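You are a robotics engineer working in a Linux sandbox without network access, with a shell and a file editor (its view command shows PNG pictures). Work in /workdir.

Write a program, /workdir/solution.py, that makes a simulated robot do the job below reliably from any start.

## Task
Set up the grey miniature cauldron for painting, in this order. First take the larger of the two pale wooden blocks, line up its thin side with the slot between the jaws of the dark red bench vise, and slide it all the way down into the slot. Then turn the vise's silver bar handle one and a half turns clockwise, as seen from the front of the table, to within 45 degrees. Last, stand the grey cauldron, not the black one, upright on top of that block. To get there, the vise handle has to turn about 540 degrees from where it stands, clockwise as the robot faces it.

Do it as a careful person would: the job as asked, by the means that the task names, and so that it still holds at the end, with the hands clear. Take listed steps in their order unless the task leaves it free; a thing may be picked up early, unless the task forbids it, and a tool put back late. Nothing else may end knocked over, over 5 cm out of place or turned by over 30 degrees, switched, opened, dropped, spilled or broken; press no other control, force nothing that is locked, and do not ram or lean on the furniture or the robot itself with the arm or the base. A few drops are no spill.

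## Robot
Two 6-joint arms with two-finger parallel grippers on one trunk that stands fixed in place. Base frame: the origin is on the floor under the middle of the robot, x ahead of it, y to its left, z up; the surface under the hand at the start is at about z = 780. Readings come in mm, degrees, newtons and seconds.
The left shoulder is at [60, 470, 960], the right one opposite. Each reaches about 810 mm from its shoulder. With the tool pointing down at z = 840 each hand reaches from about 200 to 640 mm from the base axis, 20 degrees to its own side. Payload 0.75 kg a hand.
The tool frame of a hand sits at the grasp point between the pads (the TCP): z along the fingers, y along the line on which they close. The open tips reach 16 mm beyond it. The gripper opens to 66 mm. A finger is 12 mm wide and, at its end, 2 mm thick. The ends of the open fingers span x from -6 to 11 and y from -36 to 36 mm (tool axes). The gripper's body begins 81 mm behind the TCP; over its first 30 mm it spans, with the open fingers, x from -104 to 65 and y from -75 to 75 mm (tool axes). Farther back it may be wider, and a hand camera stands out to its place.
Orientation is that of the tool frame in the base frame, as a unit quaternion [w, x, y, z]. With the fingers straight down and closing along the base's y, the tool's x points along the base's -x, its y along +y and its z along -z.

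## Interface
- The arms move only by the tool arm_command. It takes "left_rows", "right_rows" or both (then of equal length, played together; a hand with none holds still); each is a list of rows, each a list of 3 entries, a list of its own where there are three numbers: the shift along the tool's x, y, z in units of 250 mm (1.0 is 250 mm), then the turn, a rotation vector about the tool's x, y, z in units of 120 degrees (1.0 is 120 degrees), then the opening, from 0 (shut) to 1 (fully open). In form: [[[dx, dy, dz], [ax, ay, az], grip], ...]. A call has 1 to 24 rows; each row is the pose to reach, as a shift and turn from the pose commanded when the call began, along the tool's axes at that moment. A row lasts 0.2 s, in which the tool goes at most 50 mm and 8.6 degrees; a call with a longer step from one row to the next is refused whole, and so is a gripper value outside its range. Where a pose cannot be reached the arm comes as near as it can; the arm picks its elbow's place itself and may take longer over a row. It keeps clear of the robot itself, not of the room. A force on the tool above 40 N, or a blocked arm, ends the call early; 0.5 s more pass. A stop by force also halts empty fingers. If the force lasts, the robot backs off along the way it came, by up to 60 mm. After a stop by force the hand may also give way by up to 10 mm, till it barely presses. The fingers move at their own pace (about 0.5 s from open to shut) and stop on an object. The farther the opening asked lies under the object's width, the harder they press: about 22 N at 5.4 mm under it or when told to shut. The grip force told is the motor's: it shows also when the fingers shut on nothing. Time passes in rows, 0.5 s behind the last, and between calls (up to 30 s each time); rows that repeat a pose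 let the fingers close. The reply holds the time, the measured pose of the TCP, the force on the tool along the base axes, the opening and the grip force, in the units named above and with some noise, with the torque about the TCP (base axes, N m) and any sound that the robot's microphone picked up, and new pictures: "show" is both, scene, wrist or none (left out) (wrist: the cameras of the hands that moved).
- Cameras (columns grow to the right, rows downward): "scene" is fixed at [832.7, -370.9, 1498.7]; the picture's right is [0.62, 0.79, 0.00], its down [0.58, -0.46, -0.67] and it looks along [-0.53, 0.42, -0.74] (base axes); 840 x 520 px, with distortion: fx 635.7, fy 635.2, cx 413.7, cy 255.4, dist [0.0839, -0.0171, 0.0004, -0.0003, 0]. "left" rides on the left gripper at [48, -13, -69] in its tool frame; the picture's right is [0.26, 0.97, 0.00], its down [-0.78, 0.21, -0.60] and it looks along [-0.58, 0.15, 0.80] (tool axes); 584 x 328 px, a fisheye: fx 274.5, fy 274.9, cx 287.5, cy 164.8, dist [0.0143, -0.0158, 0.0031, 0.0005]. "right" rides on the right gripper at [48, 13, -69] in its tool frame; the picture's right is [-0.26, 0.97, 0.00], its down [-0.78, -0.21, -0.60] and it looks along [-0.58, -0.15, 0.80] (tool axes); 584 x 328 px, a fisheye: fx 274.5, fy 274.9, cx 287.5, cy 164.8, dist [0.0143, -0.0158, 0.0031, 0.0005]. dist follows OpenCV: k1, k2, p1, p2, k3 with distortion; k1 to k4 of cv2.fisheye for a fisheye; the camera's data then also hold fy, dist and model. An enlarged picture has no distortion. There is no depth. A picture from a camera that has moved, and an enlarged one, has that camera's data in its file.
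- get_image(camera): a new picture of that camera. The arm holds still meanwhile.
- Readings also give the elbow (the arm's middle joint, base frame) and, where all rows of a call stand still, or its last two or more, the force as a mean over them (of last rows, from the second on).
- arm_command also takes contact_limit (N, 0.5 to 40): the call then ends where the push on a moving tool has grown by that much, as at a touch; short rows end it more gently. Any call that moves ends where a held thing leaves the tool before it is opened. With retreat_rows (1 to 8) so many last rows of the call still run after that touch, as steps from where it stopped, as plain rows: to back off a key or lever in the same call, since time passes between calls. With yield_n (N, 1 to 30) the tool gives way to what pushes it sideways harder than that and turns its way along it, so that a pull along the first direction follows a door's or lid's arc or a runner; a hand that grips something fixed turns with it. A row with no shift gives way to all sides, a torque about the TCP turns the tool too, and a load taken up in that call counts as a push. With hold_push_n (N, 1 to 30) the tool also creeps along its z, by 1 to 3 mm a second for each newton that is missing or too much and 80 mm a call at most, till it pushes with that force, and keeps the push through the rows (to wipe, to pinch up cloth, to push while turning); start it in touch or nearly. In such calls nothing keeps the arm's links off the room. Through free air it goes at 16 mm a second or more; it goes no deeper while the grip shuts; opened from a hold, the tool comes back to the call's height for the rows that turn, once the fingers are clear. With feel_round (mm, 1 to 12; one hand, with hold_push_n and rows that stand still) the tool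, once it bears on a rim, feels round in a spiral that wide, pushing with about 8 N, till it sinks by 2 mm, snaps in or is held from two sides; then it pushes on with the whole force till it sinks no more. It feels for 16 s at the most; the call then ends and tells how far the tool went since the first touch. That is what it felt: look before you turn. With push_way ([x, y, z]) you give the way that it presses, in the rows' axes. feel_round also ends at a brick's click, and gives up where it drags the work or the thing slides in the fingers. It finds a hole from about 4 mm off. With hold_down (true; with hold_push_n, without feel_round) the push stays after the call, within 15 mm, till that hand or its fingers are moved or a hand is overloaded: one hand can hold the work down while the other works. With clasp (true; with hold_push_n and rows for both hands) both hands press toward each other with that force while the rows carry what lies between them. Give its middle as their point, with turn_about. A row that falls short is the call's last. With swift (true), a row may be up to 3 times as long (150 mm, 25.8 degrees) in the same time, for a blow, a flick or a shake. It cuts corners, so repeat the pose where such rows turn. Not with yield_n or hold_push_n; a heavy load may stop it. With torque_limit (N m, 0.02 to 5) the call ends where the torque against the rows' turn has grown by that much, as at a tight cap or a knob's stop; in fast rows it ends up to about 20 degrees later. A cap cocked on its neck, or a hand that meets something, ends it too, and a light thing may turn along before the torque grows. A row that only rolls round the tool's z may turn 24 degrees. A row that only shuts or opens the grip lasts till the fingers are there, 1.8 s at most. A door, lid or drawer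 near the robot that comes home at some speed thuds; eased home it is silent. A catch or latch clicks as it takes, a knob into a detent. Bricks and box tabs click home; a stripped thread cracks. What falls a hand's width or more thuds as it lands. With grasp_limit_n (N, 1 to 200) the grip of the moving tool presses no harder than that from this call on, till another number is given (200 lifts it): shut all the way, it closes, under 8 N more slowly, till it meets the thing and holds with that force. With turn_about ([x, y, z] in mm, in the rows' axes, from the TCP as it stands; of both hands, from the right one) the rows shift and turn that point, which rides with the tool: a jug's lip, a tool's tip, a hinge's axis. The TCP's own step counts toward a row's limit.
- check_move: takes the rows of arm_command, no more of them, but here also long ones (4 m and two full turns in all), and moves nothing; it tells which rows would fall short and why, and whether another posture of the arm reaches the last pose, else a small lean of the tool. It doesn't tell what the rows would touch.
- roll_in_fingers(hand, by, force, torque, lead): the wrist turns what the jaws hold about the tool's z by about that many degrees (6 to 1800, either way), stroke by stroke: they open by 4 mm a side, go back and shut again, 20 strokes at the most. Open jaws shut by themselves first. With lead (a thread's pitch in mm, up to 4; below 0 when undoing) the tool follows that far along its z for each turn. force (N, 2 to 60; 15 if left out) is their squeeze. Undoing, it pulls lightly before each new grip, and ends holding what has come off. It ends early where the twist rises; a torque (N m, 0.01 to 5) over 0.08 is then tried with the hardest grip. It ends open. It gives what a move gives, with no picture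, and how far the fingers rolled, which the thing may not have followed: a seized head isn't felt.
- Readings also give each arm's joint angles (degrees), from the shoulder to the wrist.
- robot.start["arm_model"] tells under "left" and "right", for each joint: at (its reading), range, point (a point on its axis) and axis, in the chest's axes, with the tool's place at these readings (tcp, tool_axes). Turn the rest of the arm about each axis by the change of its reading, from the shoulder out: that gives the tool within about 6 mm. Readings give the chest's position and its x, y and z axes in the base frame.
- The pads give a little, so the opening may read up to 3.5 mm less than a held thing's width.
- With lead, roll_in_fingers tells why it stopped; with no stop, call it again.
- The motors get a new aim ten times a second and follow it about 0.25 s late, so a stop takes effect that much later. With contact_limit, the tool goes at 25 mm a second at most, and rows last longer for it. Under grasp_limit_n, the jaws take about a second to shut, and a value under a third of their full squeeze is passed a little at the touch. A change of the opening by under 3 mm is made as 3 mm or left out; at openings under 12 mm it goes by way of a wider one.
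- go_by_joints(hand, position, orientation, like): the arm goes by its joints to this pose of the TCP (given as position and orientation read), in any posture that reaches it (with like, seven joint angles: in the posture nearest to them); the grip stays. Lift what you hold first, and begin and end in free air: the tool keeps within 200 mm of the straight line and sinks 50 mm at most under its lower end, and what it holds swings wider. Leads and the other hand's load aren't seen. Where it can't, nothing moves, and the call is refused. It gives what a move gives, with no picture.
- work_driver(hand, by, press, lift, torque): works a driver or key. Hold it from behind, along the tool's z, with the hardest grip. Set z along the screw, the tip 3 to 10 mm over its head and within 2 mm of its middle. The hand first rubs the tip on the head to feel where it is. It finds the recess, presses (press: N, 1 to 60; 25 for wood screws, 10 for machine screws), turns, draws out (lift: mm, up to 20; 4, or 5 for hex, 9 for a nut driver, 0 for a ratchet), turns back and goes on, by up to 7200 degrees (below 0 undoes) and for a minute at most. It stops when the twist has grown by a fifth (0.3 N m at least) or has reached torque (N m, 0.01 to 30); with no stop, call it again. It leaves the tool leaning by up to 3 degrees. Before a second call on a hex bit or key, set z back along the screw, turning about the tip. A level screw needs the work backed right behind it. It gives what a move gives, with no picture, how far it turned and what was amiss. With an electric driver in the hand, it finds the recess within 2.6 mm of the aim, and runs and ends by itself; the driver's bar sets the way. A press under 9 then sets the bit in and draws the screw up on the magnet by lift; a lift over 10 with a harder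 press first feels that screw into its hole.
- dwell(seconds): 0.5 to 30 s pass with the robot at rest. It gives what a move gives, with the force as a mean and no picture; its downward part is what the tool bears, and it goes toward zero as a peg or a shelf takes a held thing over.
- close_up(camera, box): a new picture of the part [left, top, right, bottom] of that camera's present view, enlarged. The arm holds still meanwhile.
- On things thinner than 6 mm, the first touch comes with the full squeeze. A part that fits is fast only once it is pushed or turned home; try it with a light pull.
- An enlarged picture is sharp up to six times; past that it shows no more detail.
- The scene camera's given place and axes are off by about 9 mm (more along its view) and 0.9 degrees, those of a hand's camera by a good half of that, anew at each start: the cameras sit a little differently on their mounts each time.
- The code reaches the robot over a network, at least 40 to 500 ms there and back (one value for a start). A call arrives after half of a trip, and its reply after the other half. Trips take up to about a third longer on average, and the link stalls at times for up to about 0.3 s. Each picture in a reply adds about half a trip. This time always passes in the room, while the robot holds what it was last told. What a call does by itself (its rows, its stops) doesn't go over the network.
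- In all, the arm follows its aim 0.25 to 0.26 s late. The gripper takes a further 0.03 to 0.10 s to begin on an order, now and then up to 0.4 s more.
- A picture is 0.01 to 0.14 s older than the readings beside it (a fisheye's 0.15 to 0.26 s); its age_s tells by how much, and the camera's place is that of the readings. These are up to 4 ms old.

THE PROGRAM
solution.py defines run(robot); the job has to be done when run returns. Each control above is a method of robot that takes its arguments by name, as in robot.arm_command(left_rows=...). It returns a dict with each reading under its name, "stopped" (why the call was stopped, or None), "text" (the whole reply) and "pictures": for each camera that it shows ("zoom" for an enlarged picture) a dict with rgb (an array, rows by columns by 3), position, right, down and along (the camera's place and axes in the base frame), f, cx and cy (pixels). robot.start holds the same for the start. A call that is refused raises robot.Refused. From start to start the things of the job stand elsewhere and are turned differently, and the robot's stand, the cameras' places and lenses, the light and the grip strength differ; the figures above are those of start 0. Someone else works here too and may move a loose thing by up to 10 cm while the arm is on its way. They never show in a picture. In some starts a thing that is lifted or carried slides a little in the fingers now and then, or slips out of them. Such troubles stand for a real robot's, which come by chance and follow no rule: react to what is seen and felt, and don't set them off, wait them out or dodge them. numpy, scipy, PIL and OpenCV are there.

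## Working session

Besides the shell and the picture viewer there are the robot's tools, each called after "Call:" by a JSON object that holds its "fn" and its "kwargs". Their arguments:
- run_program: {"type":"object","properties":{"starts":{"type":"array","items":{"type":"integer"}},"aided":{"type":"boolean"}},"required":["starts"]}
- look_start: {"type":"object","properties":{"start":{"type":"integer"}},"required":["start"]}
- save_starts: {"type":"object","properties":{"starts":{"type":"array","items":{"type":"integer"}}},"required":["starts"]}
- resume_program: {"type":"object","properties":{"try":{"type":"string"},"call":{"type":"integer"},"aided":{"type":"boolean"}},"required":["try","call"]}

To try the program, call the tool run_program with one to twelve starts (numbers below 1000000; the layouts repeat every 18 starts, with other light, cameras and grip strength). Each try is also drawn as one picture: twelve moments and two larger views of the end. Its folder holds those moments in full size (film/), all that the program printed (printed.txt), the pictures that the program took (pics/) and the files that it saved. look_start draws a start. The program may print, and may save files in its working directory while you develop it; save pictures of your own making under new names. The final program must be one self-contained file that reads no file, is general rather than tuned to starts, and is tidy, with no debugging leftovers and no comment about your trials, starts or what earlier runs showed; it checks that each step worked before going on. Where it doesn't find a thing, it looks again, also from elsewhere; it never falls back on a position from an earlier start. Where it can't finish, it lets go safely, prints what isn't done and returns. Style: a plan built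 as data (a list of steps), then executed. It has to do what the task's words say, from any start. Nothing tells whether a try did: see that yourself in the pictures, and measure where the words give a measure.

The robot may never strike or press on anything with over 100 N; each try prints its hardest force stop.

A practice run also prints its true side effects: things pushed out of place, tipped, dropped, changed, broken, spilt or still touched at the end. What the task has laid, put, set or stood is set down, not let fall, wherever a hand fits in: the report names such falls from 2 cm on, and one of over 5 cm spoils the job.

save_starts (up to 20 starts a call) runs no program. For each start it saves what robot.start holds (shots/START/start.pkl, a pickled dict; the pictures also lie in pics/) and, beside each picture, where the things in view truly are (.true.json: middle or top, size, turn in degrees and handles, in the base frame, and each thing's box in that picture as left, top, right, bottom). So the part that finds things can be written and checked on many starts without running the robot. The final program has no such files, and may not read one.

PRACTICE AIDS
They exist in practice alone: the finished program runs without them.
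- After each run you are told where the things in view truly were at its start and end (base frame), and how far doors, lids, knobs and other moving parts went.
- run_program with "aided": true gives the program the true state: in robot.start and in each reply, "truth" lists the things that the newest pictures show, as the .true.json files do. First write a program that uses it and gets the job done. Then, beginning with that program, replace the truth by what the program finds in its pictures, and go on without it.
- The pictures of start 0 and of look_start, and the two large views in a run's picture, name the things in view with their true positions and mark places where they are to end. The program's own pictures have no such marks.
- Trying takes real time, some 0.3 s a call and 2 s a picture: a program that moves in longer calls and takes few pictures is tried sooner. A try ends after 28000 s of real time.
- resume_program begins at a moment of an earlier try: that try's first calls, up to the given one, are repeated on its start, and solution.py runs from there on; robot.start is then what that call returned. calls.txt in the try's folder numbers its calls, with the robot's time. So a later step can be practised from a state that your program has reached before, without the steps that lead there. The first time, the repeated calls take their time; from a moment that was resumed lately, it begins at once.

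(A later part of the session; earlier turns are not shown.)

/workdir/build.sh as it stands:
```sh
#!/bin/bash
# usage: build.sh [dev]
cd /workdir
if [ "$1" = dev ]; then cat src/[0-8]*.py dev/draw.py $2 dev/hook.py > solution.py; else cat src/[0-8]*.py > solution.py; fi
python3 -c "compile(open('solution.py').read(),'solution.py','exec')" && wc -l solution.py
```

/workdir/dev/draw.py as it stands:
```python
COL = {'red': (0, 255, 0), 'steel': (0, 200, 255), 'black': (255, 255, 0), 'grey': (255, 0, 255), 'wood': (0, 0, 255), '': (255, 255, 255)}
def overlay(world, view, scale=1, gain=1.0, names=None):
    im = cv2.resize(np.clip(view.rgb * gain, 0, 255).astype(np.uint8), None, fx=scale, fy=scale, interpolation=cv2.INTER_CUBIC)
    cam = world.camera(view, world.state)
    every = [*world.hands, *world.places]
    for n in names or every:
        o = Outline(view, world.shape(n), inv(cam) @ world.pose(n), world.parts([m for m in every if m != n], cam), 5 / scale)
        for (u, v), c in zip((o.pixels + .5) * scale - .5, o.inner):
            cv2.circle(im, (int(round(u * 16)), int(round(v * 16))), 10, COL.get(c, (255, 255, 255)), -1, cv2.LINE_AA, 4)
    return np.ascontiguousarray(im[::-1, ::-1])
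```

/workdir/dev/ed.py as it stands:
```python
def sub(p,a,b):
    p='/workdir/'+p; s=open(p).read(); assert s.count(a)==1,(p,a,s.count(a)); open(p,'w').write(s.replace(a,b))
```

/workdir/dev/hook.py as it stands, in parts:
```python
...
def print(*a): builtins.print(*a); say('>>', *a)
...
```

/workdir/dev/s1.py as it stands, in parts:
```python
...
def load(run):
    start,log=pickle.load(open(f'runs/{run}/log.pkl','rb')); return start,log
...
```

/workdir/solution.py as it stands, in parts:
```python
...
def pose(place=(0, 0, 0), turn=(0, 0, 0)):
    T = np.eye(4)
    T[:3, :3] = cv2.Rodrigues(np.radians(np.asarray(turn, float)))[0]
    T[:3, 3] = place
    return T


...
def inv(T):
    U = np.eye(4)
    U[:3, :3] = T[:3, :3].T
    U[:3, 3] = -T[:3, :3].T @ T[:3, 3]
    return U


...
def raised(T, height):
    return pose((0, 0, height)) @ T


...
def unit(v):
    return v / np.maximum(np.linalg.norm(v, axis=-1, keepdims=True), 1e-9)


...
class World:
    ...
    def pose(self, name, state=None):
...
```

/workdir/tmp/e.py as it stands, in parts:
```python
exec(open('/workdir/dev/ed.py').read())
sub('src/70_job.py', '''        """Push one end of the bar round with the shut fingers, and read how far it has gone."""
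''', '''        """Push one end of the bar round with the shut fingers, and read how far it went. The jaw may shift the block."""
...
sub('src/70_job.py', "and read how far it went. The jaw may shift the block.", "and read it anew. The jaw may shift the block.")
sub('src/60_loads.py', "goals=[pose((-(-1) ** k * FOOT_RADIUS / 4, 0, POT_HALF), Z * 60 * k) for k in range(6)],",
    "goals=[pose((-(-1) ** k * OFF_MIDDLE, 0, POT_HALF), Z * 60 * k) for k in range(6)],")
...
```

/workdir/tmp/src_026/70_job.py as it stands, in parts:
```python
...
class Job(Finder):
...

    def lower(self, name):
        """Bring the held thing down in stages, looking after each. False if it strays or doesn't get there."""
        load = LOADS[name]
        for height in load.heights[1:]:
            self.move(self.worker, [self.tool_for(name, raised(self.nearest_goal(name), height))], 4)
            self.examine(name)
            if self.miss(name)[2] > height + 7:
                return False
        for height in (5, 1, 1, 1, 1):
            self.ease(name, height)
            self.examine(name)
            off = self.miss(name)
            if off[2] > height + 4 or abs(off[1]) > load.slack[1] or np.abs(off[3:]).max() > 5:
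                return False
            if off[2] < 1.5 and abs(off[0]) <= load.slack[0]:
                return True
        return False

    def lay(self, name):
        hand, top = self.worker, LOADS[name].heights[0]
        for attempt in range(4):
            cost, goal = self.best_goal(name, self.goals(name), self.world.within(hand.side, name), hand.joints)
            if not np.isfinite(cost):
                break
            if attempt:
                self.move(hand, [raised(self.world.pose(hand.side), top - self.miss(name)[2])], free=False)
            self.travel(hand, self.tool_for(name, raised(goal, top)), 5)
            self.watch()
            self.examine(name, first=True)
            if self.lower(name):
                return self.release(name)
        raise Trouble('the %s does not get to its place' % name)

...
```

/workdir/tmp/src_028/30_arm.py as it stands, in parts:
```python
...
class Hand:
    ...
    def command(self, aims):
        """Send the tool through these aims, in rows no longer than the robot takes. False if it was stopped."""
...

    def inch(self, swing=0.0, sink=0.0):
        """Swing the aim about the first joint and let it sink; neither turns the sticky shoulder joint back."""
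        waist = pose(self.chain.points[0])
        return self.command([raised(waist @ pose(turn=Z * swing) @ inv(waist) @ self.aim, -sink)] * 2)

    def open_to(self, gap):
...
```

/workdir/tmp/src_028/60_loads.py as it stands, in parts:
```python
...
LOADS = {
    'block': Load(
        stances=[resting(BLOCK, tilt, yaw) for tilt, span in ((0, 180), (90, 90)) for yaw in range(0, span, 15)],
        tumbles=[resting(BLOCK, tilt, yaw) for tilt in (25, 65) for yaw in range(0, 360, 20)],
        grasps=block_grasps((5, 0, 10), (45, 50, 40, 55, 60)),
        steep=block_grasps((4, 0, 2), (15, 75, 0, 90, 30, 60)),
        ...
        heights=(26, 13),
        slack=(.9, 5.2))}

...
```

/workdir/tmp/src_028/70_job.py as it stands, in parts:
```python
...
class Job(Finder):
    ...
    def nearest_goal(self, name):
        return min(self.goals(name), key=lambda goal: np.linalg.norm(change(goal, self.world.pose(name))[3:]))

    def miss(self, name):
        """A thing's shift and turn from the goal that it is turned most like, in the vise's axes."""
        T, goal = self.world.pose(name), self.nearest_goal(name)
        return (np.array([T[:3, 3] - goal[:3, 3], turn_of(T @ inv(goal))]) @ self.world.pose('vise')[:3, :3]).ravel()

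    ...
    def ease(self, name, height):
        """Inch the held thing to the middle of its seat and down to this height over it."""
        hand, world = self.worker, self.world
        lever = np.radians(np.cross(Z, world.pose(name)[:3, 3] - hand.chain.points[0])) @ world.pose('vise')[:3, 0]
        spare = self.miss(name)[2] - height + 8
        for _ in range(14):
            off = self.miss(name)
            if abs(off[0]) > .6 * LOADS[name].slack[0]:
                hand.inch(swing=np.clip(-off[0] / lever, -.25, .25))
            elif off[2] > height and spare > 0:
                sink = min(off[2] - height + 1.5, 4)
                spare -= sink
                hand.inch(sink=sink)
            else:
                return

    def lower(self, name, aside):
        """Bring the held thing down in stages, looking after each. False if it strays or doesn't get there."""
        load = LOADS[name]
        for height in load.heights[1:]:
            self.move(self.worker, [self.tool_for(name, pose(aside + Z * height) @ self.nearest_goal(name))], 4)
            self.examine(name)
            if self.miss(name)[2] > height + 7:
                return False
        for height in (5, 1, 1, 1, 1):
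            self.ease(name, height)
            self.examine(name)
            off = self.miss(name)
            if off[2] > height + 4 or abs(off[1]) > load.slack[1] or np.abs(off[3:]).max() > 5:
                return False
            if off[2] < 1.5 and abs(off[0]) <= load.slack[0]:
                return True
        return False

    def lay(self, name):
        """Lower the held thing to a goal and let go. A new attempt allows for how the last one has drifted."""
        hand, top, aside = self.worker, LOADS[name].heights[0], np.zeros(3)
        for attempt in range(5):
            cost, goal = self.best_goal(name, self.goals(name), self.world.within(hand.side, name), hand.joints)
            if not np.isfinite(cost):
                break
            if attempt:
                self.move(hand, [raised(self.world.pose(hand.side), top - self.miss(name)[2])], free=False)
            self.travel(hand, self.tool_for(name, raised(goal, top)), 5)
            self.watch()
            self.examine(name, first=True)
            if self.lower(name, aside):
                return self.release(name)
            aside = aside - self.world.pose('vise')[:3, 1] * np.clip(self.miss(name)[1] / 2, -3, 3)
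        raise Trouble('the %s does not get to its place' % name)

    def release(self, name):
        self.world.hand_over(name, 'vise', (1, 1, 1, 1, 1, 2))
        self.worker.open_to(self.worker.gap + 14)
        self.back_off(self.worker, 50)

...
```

```bash
cd /workdir && ./build.sh dev && cat dev/log.sh dev/off.py && ls src dev && cat src/9*.py | head -120
```

```text
1604 solution.py
#!/bin/bash
# compact log: log.sh RUN [from] [to]
sed -e 's/  */ /g; s/\[ /[/g; s/ \]/]/g; s/ by \[0\. 0\. 0\. 0\. 0\. 0\.\]//; s/\. / /g; s/\.\]/]/g; s/-0 /0 /g' runs/$1/debug.txt | grep -v 'None stops so far: [0-9]*, the hardest at [0-9]* N$' | sed -n "${2:-1},${3:-1000}p"
import sys,glob,re,numpy as np
def vec(s): return np.array([float(v) for v in s.split()])
for r in sorted(sum([glob.glob('runs/%s_*'%p) for p in sys.argv[1:]],[])):
    L=open(r+'/debug.txt').read().split('\n')
    b=c=None; out=[]; stage=''
    for l in L:
        m=re.match(r'\s+(block|cauldron)\s+(\S+) by \[.*?\] at \[(.*?)\] \[(.*?)\](?: true \[(.*?)\])?',l)
        if m and 'trial' not in l:
            v=(vec(m[3]),vec(m[4]),vec(m[5]) if m[5] else None)
            if m[1]=='block': b=v
            else: c=v
        if l.startswith('== release cauldron') or (l.startswith('== end is_placed') and c is not None and c[0][2]>85 and out):
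            if c[0][2]<85: continue
            s=1 if abs(((c[1][2]+60)%120)-60)>30 else -1
            out.append('%s bel %5.1f (b %4.1f y %5.1f z %.1f)'%(l[3:6],s*(c[0][0]-b[0][0]),b[0][0],c[0][1]-b[0][1],c[0][2]-b[0][2]-44)+(' true %d (b %d)'%(s*(c[2][0]-b[2][0]),b[2][0]) if c[2] is not None and b[2] is not None else ''))
            if l.startswith('== end is_placed True'): break
    side=re.search(r'grip (\w)',open(r+'/debug.txt').read())
    print(r[5:].ljust(16),side and side[1],' | '.join(out))
dev:
E.pkl
FP.pkl
P.pkl
Ts.pkl
a1.py
b1.py
b2.py
b3.py
b4.py
ba.py
base.py
c1.py
cap.py
draw.py
dump.py
e1.py
e2.py
e3.py
e4.py
e5.py
ed.py
fit.py
g1.py
g2.py
g3.py
h1.py
h2.py
hook.py
inj.py
j1.py
k1.py
k2.py
k3.py
k4.py
k5.py
kin.py
lib.py
lib2.py
log.sh
marg.py
models.py
mont.py
off.py
p1.py
p2.py
path.py
plot.py
q1.py
r1.py
rp.py
s1.py
s2.py
s3.py
s4.py
s5.py
s6.py
s7.py
s8.py
sh.py
shadow.py
show.py
sum.sh
t1.py
t2.py
t3.py
t4.py
t5.py
t6.py
t7.py
t8.py
t9.py
v1.py
v2.py
v3.py
views.pkl
views2.pkl
vis.py
x1.py
x2.py

src:
00_geom.py
10_shapes.py
20_vision.py
30_arm.py
40_world.py
50_moves.py
60_loads.py
65_finder.py
70_job.pycat: 'src/9*.py': No such file or directory
```

Call:
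{"fn": "run_program", "kwargs": {"starts": [92]}}

```text
start 92: the program ran to its end; ended at 302 s after 158 calls; force stops 0; side effects: none; picture: runs/031_start92/film.png
truly, at the start (base frame, mm): wooden block middle [410.0, 150.0, 800.0], turned -90.0 degrees; vise jaws top [631.0, 120.0, 810.0], turned -90.0 degrees; vise handle middle [531.0, 120.0, 824.0], turned to 0.0 degrees (shut -1440.0, open 3720.0); miniature cauldron middle [410.0, 30.0, 804.0], turned -90.0 degrees; grey cauldron bail middle [428.0, 30.0, 813.0], turned to -115.0 degrees (shut -115.0, open 115.0); wooden disc middle [538.0, 380.0, 785.0], turned -90.0 degrees; blank card tag middle [525.0, -65.0, 780.0], turned -87.0 degrees; short dowel middle [600.0, 312.0, 784.0], turned 2.0 degrees; short dowel middle [606.0, 292.0, 784.0], turned -1.0 degrees; short dowel middle [612.0, 272.0, 784.0], turned -4.0 degrees; craft stick middle [555.0, 18.0, 781.0], turned 1.0 degrees; craft stick middle [559.0, 2.0, 781.0], turned 2.0 degrees; craft stick middle [559.0, 34.0, 781.0], turned -1.0 degrees; craft stick middle [555.0, 50.0, 781.0], turned -2.0 degrees; rubber stamp middle [600.0, -50.0, 818.0], turned -85.0 degrees; vise jaw middle [605.0, 120.0, 824.0], slid to 0.0 (shut 31.0, open -12.0)
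truly, at the end (base frame, mm): wooden block middle [632.0, 121.0, 830.0], turned -90.0 degrees; vise jaws top [631.0, 120.0, 810.0], turned -90.0 degrees; vise handle middle [536.0, 120.0, 824.0], turned to 538.3 degrees (shut -1440.0, open 3720.0); miniature cauldron middle [636.0, 116.0, 874.0], turned -35.0 degrees; wooden disc middle [538.0, 380.0, 785.0], turned -90.0 degrees; right outlet switch middle [590.0, -335.0, 824.0], turned to 12.0 degrees (shut -12.0, open 12.0); ink pad middle [595.0, -210.0, 788.0], turned -90.0 degrees; short dowel middle [600.0, 312.0, 784.0], turned 2.0 degrees; short dowel middle [606.0, 292.0, 784.0], turned -1.0 degrees; short dowel middle [612.0, 272.0, 784.0], turned -4.0 degrees; grey cauldron bail middle [646.0, 131.0, 883.0], turned to -115.0 degrees (shut -115.0, open 115.0); vise jaw middle [610.0, 120.0, 824.0], slid to 4.5 (shut 31.0, open -12.0); blank card tag middle [525.0, -65.0, 780.0], turned -87.0 degrees; craft stick middle [555.0, 50.0, 781.0], turned -2.0 degrees; rubber stamp middle [600.0, -50.0, 818.0], turned -85.0 degrees; craft stick middle [559.0, 34.0, 781.0], turned -1.0 degrees
truly, parts that move: vise handle turns from -1440 (shut) to 3720 (open) degrees: 0 at the start, 0 to 540.7 on the way, 538.3 at the end; grey cauldron bail turns from -115 (shut) to 115 (open) degrees: -115 at the start, -115 to -115 on the way, -115 at the end; vise jaw slides from 31 (shut) to -12 (open) mm: 0 at the start, 0 to 4.5 on the way, 4.5 at the end; right outlet switch turns from -12 (shut) to 12 (open) degrees: 12 at the start, 12 to 12 on the way, 12 at the end; sanding disc turns from 0 (shut) to 360 (open) degrees: 0 at the start, 0 to 0 on the way, 0 at the end; turntable plate turns from 0 (shut) to 360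 (open) degrees: -0 at the start, -0 to -0 on the way, -0 at the end; sander switch turns from -12 (shut) to 12 (open) degrees: -12 at the start, -12 to -12 on the way, -12 at the end
Setback: the cauldron is no longer where it was.
Done. The handle has turned 538 degrees.
END 302.3 calls 158 cpu 96.6
```

```bash
cd /workdir && python3 dev/off.py 028 029 031 | cut -c1-110; cat dev/hook.py | sed -n 1,115p | grep -n "def \|miss" | head -30; n=$(dev/log.sh 031_start92 | grep -n "== lay cauldron" | head -1 | cut -d: -f1); dev/log.sh 031_start92 $n $((n+90)) | cut -c1-170
```

```text
028_start75      r rel bel   3.3 (b  1.2 y  -0.3 z 0.1)
028_start81      r rel bel   3.4 (b  0.7 y  -1.0 z 0.3)
028_start84      r rel bel   3.7 (b  1.0 y   5.0 z 0.1)
028_start85      l rel bel   4.1 (b  1.0 y  -2.2 z -0.4)
028_start86      r rel bel   4.0 (b  0.7 y  -0.3 z 0.0)
028_start87      l rel bel   4.4 (b  1.3 y  -0.2 z 0.2)
028_start88      r rel bel   4.4 (b  0.9 y   4.3 z -0.2)
028_start89      l rel bel   4.4 (b  1.6 y  -3.3 z -0.2)
028_start90      r rel bel   4.0 (b  0.7 y   3.7 z 1.4)
028_start91      l rel bel   4.1 (b  1.8 y   4.5 z 0.4)
029_start400001  l rel bel   4.7 (b  1.1 y   2.6 z 0.6)
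029_start411112  l rel bel   4.5 (b  1.8 y   3.6 z 0.8)
029_start422223  l rel bel   4.4 (b  1.1 y  -0.8 z 0.5)
029_start433334  l rel bel   4.7 (b  3.6 y  -0.5 z 1.2)
029_start444445  r rel bel   3.4 (b  0.6 y   0.2 z -0.2)
029_start455556  r rel bel   3.1 (b  1.0 y   1.0 z -0.1)
029_start466667  l rel bel   2.9 (b  2.2 y  -0.3 z 0.0)
029_start477778  r rel bel   3.8 (b  0.6 y   3.2 z -0.4)
029_start488889  r rel bel   3.4 (b  0.8 y   2.2 z 0.4)
029_start500000  r rel bel   3.5 (b  0.5 y   1.0 z -0.4)
029_start511111  l rel bel   4.0 (b  1.1 y  -4.9 z 0.5)
029_start522222  l rel bel   3.3 (b  1.5 y  -1.4 z 0.6)
031_start92      l rel bel   4.3 (b  1.1 y  -3.4 z 0.2)
10:def say(*a): builtins.print(*a, file=DBG, flush=True)
11:def print(*a): builtins.print(*a); say('>>', *a)
13:    def __init__(s, robot):
18:    def take(s, r):
28:    def __getattr__(s, k):
30:        def g(**kw):
39:def flush():
45:def hook(cls, name):
46:    def deco(f):
51:def _(old, s, *a):
54:def _(old, s, *a, **k):
58:def _(old, s, view, name, *a):
74:def _(old, s, view, name, *a):
78:def _(old, s, postures, *a, **k):
85:def _(old, s, gap, *a, **k):
89:    def _f(old, s, *a, _n=_n, **k):
91:        say('== end', _n, r, round(s.turned) if _n == 'read_bar' else s.miss(a[0]) if _n in ('lower', 'is_placed') and a[0] in s.world.places and 'block' in s.world.places else ''); return r
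94:def _(old, s, name, h):
95:    n = DEV['calls']; a = s.miss(name)[:3]; old(s, name, h); say('  ease', h, a, '->', s.miss(name)[:3], 'in', DEV['calls'] - n, 'F', DEV['log'][-1][2].get(s.worker.side + '_ft_force'))
97:def run(robot):
== lay cauldron call 124
 move l 16 to [637.7 127.4 934] off [0.3 -0.3 1.9] q [22 42 69 68 34 -82] F [-9.1, 3.7, 2.9] gap 48.5 
 move r 14 to [552.3 -48.6 920.2] off [0.1 -1.2 -4.2] q [35 42 62 28 45 -44] F [-18.2, -11.3, -0.5] gap 65.9 
 pic 51 left call 127 t 257.7
 cauldron 0.51 by [-0.3 -0.5 -0.3 0.2 0 0.1] at [5.9 0 122] [0.1 0.2 61]
 vise 0.00 at [634.9 120.6 782.4] 0.1
 pic 52 right call 128 t 257.7
 vise 0.52 by [0.7 0 0.4 0.1 0 -0] at [634.9 120.6 782.4] 0.1
 block 0.52 by [1 -0.1 -0.5 0 0.1 -0.5] at [1 1.5 49.7] [0.4 -0.1 0.6]
 cauldron 0.40 by [1 0.1 0.7 -0.2 -0.1 -0.1] at [6.3 0.9 122.6] [0 0 60.9]
 spin cauldron [0 0 3] None
 cauldron 0.39 by [0 0 0 0 0 -0] at [6.3 0.8 122.6] [0 0.1 63.8]
== lower cauldron call 128
 move l 5 to [638.3 126.9 920.6] off [-0.5 -0.2 0.8] q [21 45 67 69 38 -85] F [-16.1, 4.3, 2.9] gap 48.5 
 pic 53 left call 130 t 261.7
 cauldron 0.51 by [-0.3 -0.2 0.2 -1.6 0.7 0.1] at [5.3 -0.3 108.8] [-1.8 0.7 60.9]
 vise 0.00 at [635 120.5 782.4] 0.1
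 pic 54 right call 131 t 261.7
 vise 0.50 by [0 0.1 0.1 0 0 0] at [635 120.5 782.4] 0.1
 block 0.49 by [0 0 -0.2 -0.1 0 -0] at [1.1 1.5 49.5] [0.3 -0.1 0.6]
 cauldron 0.44 by [0.3 -0.2 -0.2 0.1 -0.3 -0.5] at [5.5 -0.2 108.6] [-1.5 0.5 60.4]
 ease 5 [0.6 -1.7 15] -> [0.1 -2.6 3.1] in 10 F [-9.8, 2.6, 3.1]
 pic 55 left call 142 t 273.2
 cauldron 0.41 by [-0.1 0.2 -0.1 -0.7 0.9 0.3] at [5.4 -1.8 97.3] [-3 0.5 60.3]
 vise 0.64 by [0.2 0 0.1 0 -0.1 -0.1] at [635 120.5 782.4] 0.1
 pic 56 right call 143 t 273.2
 vise 0.49 by [-0.3 0.1 0.1 0 0 0] at [635 120.5 782.4] 0.1
 block 0.32 by [-0.1 0.1 -0.1 0 0 0] at [1.1 1.6 49.5] [0.3 -0.1 0.6]
 cauldron 0.45 by [0 -0.1 0 0.1 0.2 -0.2] at [5.4 -1.8 97.1] [-2.9 0.8 60.1]
 ease 1 [0.4 -3.3 3.7] -> [0.2 -2.7 0.9] in 1 F [-1.6, -0.7, 4.1]
 pic 57 left call 145 t 275.5
 cauldron 0.41 by [0.1 0 0 -0.1 0.1 0] at [5.7 -2.2 95.3] [-3.2 0.5 59.8]
 vise 0.57 by [0 0.1 -0.1 0 0 -0] at [635 120.5 782.4] 0.1
 pic 58 right call 146 t 275.5
 vise 0.48 by [0 0 0.1 0 0 0] at [635 120.5 782.4] 0.1
 block 0.31 by [0 0 -0.1 0 0 0] at [1.1 1.6 49.4] [0.3 -0.1 0.6]
 cauldron 0.42 by [0.1 0.1 -0.1 0.2 0 -0.2] at [5.7 -2.2 95.3] [-3 0.7 59.5]
 ease 1 [0.7 -3.7 1.8] -> [-0.2 -2.2 -0.6] in 1 F [-7.6, 2.8, 4.4]
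 pic 59 left call 148 t 278.1
 cauldron 0.41 by [0 0 0.2 -0.1 0 0.1] at [5.4 -1.7 93.7] [-2.9 0.8 59.6]
 vise 0.57 by [0 0.1 0 0 0 -0] at [635 120.5 782.4] 0.1
 pic 60 right call 149 t 278.1
 vise 0.50 by [0 0 0.1 0 0 0] at [635 120.5 782.4] 0.1
 block 0.29 at [1.1 1.6 49.4] [0.3 -0.1 0.6]
 cauldron 0.42 by [-0.1 -0.1 -0.1 0 0.1 -0] at [5.4 -1.8 93.6] [-3 0.8 59.6]
== end lower True [0.5 -3.4 0.2 -2.7 -1 -1]
== release cauldron call 149
 grip l 62.5 -> 62.5 0.1 F [-0.2, -1.3, 0.3]
 move l 6 to [618.2 163.6 931.8] off [0.3 -0.3 -0.4] q [18 38 78 75 39 -95] F [19.5, -7.4, -6.2] gap 62.5 
== end release None 
== end lay None 
 move l 29 to [531.2 101.3 949.6] off [-0.6 -0.4 -0.6] q [47 33 71 -35 52 63] F [2.5, -1.9, 5.6] gap 65.9 
 pic 61 left call 154 t 292.8
 vise 0.61 by [-1.1 0.8 -0.6 0 0.2 0.1] at [635 120.5 782.3] 0.1
 pic 62 right call 155 t 292.8
 vise 0.47 by [-0.1 -0.1 -0.1 0 0 0] at [635 120.5 782.3] 0.1
 pic 63 left call 156 t 292.8
 cauldron 0.50 by [-0.2 -0.6 -0.9 2.2 -1.2 -0.6] at [5.8 -2.3 92.9] [-0.3 0.9 58.9]
 cauldron 0.64 by [-0.3 0 -0.3 -0.1 -0.4 -0.6] at [5.7 -2.5 92.8] [-0.3 0.6 58.4]
 move l 12 to [345.3 308.9 1008.3] off [-0.8 0.1 7.1] q [30 -9 109 -1 75 30] F [11.2, -8.1, 1.5] gap 65.9 
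 move r 14 to [345.4 -312 1009] off [-0.5 0.3 3.2] q [30 -8 108 -1 76 31] F [11.7, 7.1, 0.5] gap 65.9 
>> Done The handle has turned 538 degrees.
>> END 302.3 calls 158 cpu 96.6
```

```bash
cd /workdir && ls runs/030_start92/pics | tail -8; python3 - <<'E'
import json,glob,numpy as np
np.set_printoptions(precision=1,suppress=True)
for f in sorted(glob.glob('runs/030_start92/pics/*left*.json'))[-24:]:
    d=json.load(open(f)); p=np.array(d['position']); a=np.array(d['along'])
    print(f[-22:], p, p+a*95)
E
for r in runs/028_* runs/029_*; do echo "$r $(grep -c '== lower cauldron' $r/debug.txt) $(grep '== end lower' $r/debug.txt | tail -n +2 | sed 's/== end lower//; s/  */ /g' | tr '\n' ' ')"; done | cut -c6-200
```

```text
271_zoom.json
271_zoom.png
275_left.json
275_left.png
276_zoom.json
276_zoom.png
277_zoom.json
277_zoom.png
t92/pics/145_left.json [ 276.1   -4.9 1019.2] [341.8   9.5 952.1]
t92/pics/148_left.json [297.7  -0.5 981.8] [362.9  14.1 914.3]
t92/pics/151_left.json [423.5 149.3 887.3] [420.7  55.3 873.8]
t92/pics/154_left.json [420.1 126.9 863.5] [418.4  32.9 849.6]
t92/pics/158_left.json [415.7 116.4 870.8] [413.3  22.5 856.6]
t92/pics/162_left.json [563.5 166.4 947.5] [644.6 119.4 932.3]
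t92/pics/165_left.json [557.9 170.1 939. ] [635.6 118.3 921.7]
t92/pics/178_left.json [558.9 173.  931.6] [637.2 121.4 916.1]
t92/pics/184_left.json [558.7 172.2 925.7] [636.8 119.9 911.9]
t92/pics/195_left.json [559.3 168.4 922.5] [637.4 115.6 910.8]
t92/pics/206_left.json [559.1 164.4 920.4] [637.3 111.3 910.4]
t92/pics/211_left.json [560.5 173.2 947.3] [637.3 118.7 934.9]
t92/pics/214_left.json [573.4 184.8 935.8] [644.1 122.1 926.1]
t92/pics/226_left.json [573.5 180.3 925.5] [643.2 116.4 916.6]
t92/pics/233_left.json [573.4 179.7 921.4] [643.4 116.1 912.5]
t92/pics/240_left.json [573.2 178.3 920.3] [643.  114.4 911.7]
t92/pics/244_left.json [575.3 183.1 948.7] [645.4 119.8 938.4]
t92/pics/248_left.json [571.7 186.7 931.9] [645.2 127.6 920.5]
t92/pics/255_left.json [572.1 188.4 928.3] [645.9 129.3 918.5]
t92/pics/259_left.json [572.3 180.4 949.3] [646.  121.3 939. ]
t92/pics/262_left.json [571.1 182.7 934.7] [644.9 123.9 924.1]
t92/pics/266_left.json [571.9 183.3 926.7] [645.8 124.5 916.1]
t92/pics/270_left.json [572.  183.6 923. ] [645.9 124.9 912.4]
t92/pics/275_left.json [451.   92.1 975.8] [541.  108.4 950.1]
028_start75 2  False [-0.9 2.4 -0.1 -0.1 0.6 -0.7]  True [-0.8 -0.4 0.1 0.3 -0.5 1.6] 
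028_start81 1  True [-0.5 -1.1 0.3 0.3 0.6 0.1] 
028_start84 1  True [-0.2 4.9 0.1 0.8 -0.4 0.6] 
028_start85 3  False [-0.1 -6.8 4.7 -0.3 -0.5 0.1]  False [ 0.2 9.6 3.8 0.1 1.2 -0.4]  True [ 0.2 -2.2 -0.3 -0.4 -0.2 0. ] 
028_start86 1  True [-0. -0.4 0.1 0.3 0.3 0.9] 
028_start87 2  False [ 1. -5.3 0.6 -1.6 -1.7 -1.9]  True [ 0.5 -0.3 0.3 1.8 -0.8 -0.4] 
028_start88 1  True [ 0.5 4.1 -0.1 0.8 0.3 0.8] 
028_start89 1  True [ 0.4 -3.3 -0.2 -0.3 0.2 0.5] 
028_start90 1  True [ 0.1 3.5 1.4 0.6 -0.3 -1. ] 
028_start91 2  False [-0.1 -8. 4.4 -0.4 -0.1 -0.1]  True [ 0.2 4.4 0.4 0.3 -0.2 -0.1] 
029_start400001 1  True [ 0.8 2.6 0.6 -0.5 0.7 -0.1] 
029_start411112 3  False [ 0.4 -7.9 5.3 -0.8 -0.4 0.4]  False [ 1.8 0. 16.6 -1. -1. 1.1]  True [ 0.7 3.6 0.8 0.5 -0.4 0. ] 
029_start422223 2  False [ 0.1 -5.3 4.7 -0. -0.4 -1. ]  True [ 0.7 -0.8 0.5 -1. -2.1 1.7] 
029_start433334 1  True [ 0.8 -0.6 1.2 -0. 0.1 -0. ] 
029_start444445 1  True [-0.5 0.1 -0.2 -0.1 -0. -0.3] 
029_start455556 1  True [-0.8 0.8 -0.1 -0.7 -1.1 -0.7] 
029_start466667 3  False [ 0.1 -7.6 -0. -0.1 -0.2 -0.5]  False [ 1.2 1.8 13.7 -0.6 -1.4 -0.1]  True [ 0.8 -0.3 -0. -0.1 -0.1 0.3] 
029_start477778 1  True [-0.3 3.2 -0.4 0.3 -0.1 0.6] 
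029_start488889 1  True [-0.6 2.1 0.3 -0.1 -0.5 -0.1] 
029_start500000 1  True [-0.5 1. -0.5 -0.1 0.1 -0. ] 
029_start511111 1  True [ 0.1 -4.9 0.4 -0.6 -0.2 0. ] 
029_start522222 1  True [ 0.4 -1.4 0.6 -0.7 0.5 1.1] 
```

```bash
cd /workdir && python3 - <<'E'
exec(open('/workdir/dev/ed.py').read())
sub('src/30_arm.py','''    def inch(self, swing=0.0, sink=0.0):
        """Swing the aim about the first joint and let it sink; neither turns the sticky shoulder joint back."""
        waist = pose(self.chain.points[0])
        return self.command([raised(waist @ pose(turn=Z * swing) @ inv(waist) @ self.aim, -sink)] * 2)
''','''    def inch(self, swing=0.0, shift=(0, 0, 0)):
        """Swing the aim about the first joint, or shift it steeply down; neither turns the sticky shoulder back."""
        waist = pose(self.chain.points[0])
        return self.command([pose(shift) @ waist @ pose(turn=Z * swing) @ inv(waist) @ self.aim] * 2)
''')
sub('src/70_job.py','''        """Inch the held thing to the middle of its seat and down to this height over it."""
        hand, world = self.worker, self.world
        lever = np.radians(np.cross(Z, world.pose(name)[:3, 3] - hand.chain.points[0])) @ world.pose('vise')[:3, 0]
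        spare = self.miss(name)[2] - height + 8
        for _ in range(14):
            off = self.miss(name)
            if abs(off[0]) > .6 * LOADS[name].slack[0]:
                hand.inch(swing=np.clip(-off[0] / lever, -.25, .25))
            elif off[2] > height and spare > 0:
                sink = min(off[2] - height + 1.5, 4)
                spare -= sink
                hand.inch(sink=sink)
            else:
                return
''','''        """Inch the held thing down to this height over its seat: the reach is put right first, then the swing."""
        hand, axes = self.worker, self.world.pose('vise')[:3, :3]
        arm = (self.world.pose(name)[:3, 3] - hand.chain.points[0]) * (1, 1, 0)
        lever, spare = np.radians(np.cross(Z, arm)) @ axes[:, 0], self.miss(name)[2] - height + 8
        for _ in range(16):
            off = self.miss(name)
            overreach = unit(arm) @ axes @ off[:3] if off[2] > 5 else 0.0
            aside = off[0] - overreach * unit(arm) @ axes[:, 0]
            if abs(aside) > .6 * LOADS[name].slack[0]:
                hand.inch(swing=np.clip(-aside / lever, -.25, .25))
            elif off[2] > height and spare > 0:
                sink = min(off[2] - height + 1.5, 3)
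                spare -= sink
                hand.inch(shift=-Z * sink - unit(arm) * np.clip(.8 * overreach, -sink / 2, sink / 2))
            else:
                return
''')
sub('src/70_job.py','''    def lower(self, name, aside):''','''    def lower(self, name):''')
sub('src/70_job.py','''pose(aside + Z * height) @ self.nearest_goal(name))], 4)''','''raised(self.nearest_goal(name), height))], 4)''')
sub('src/70_job.py','''        """Lower the held thing to a goal and let go. A new attempt allows for how the last one has drifted."""
        hand, top, aside = self.worker, LOADS[name].heights[0], np.zeros(3)
''','''        """Lower the held thing to a goal and let go; if it strays on the way, lift it and begin again."""
        hand, top = self.worker, LOADS[name].heights[0]
''')
sub('src/70_job.py','''            if self.lower(name, aside):
                return self.release(name)
            aside = aside - self.world.pose('vise')[:3, 1] * np.clip(self.miss(name)[1] / 2, -3, 3)
''','''            if self.lower(name):
                return self.release(name)
''')
sub('src/60_loads.py','slack=(.9, 5.2))','slack=(.9, 4.5))')
E
grep -n "inch" dev/hook.py src/*.py; sed -n 86,97p dev/hook.py; ./build.sh dev; python3 -c "import ast;ast.parse(open('/workdir/solution.py').read())"
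```

```text
src/30_arm.py:155:    def inch(self, swing=0.0, shift=(0, 0, 0)):
src/70_job.py:113:                hand.inch(swing=np.clip(-aside / lever, -.25, .25))
src/70_job.py:117:                hand.inch(shift=-Z * sink - unit(arm) * np.clip(.8 * overreach, -sink / 2, sink / 2))
    flush(); ok = old(s, gap, *a, **k); r = DEV['log'][-1][2]
    say('  grip', s.side[0], gap, '->', s.gap, r[s.side + '_finger_force'], 'F', r[s.side + '_ft_force']); return ok
for _n in ('find_vise', 'find', 'take', 'lay', 'lower', 'release', 'is_placed', 'read_bar', 'stroke', 'let_go', 'inspect', 'set_down', 'park'):
    def _f(old, s, *a, _n=_n, **k):
        say('==', _n, *[x for x in a if isinstance(x, (str, float))], 'call', DEV['calls']); r = old(s, *a, **k)
        say('== end', _n, r, round(s.turned) if _n == 'read_bar' else s.miss(a[0]) if _n in ('lower', 'is_placed') and a[0] in s.world.places and 'block' in s.world.places else ''); return r
    hook(Job, _n)(_f)
@hook(Job, 'ease')
def _(old, s, name, h):
    n = DEV['calls']; a = s.miss(name)[:3]; old(s, name, h); say('  ease', h, a, '->', s.miss(name)[:3], 'in', DEV['calls'] - n, 'F', DEV['log'][-1][2].get(s.worker.side + '_ft_force'))
_run = run
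def run(robot):
1605 solution.py
```

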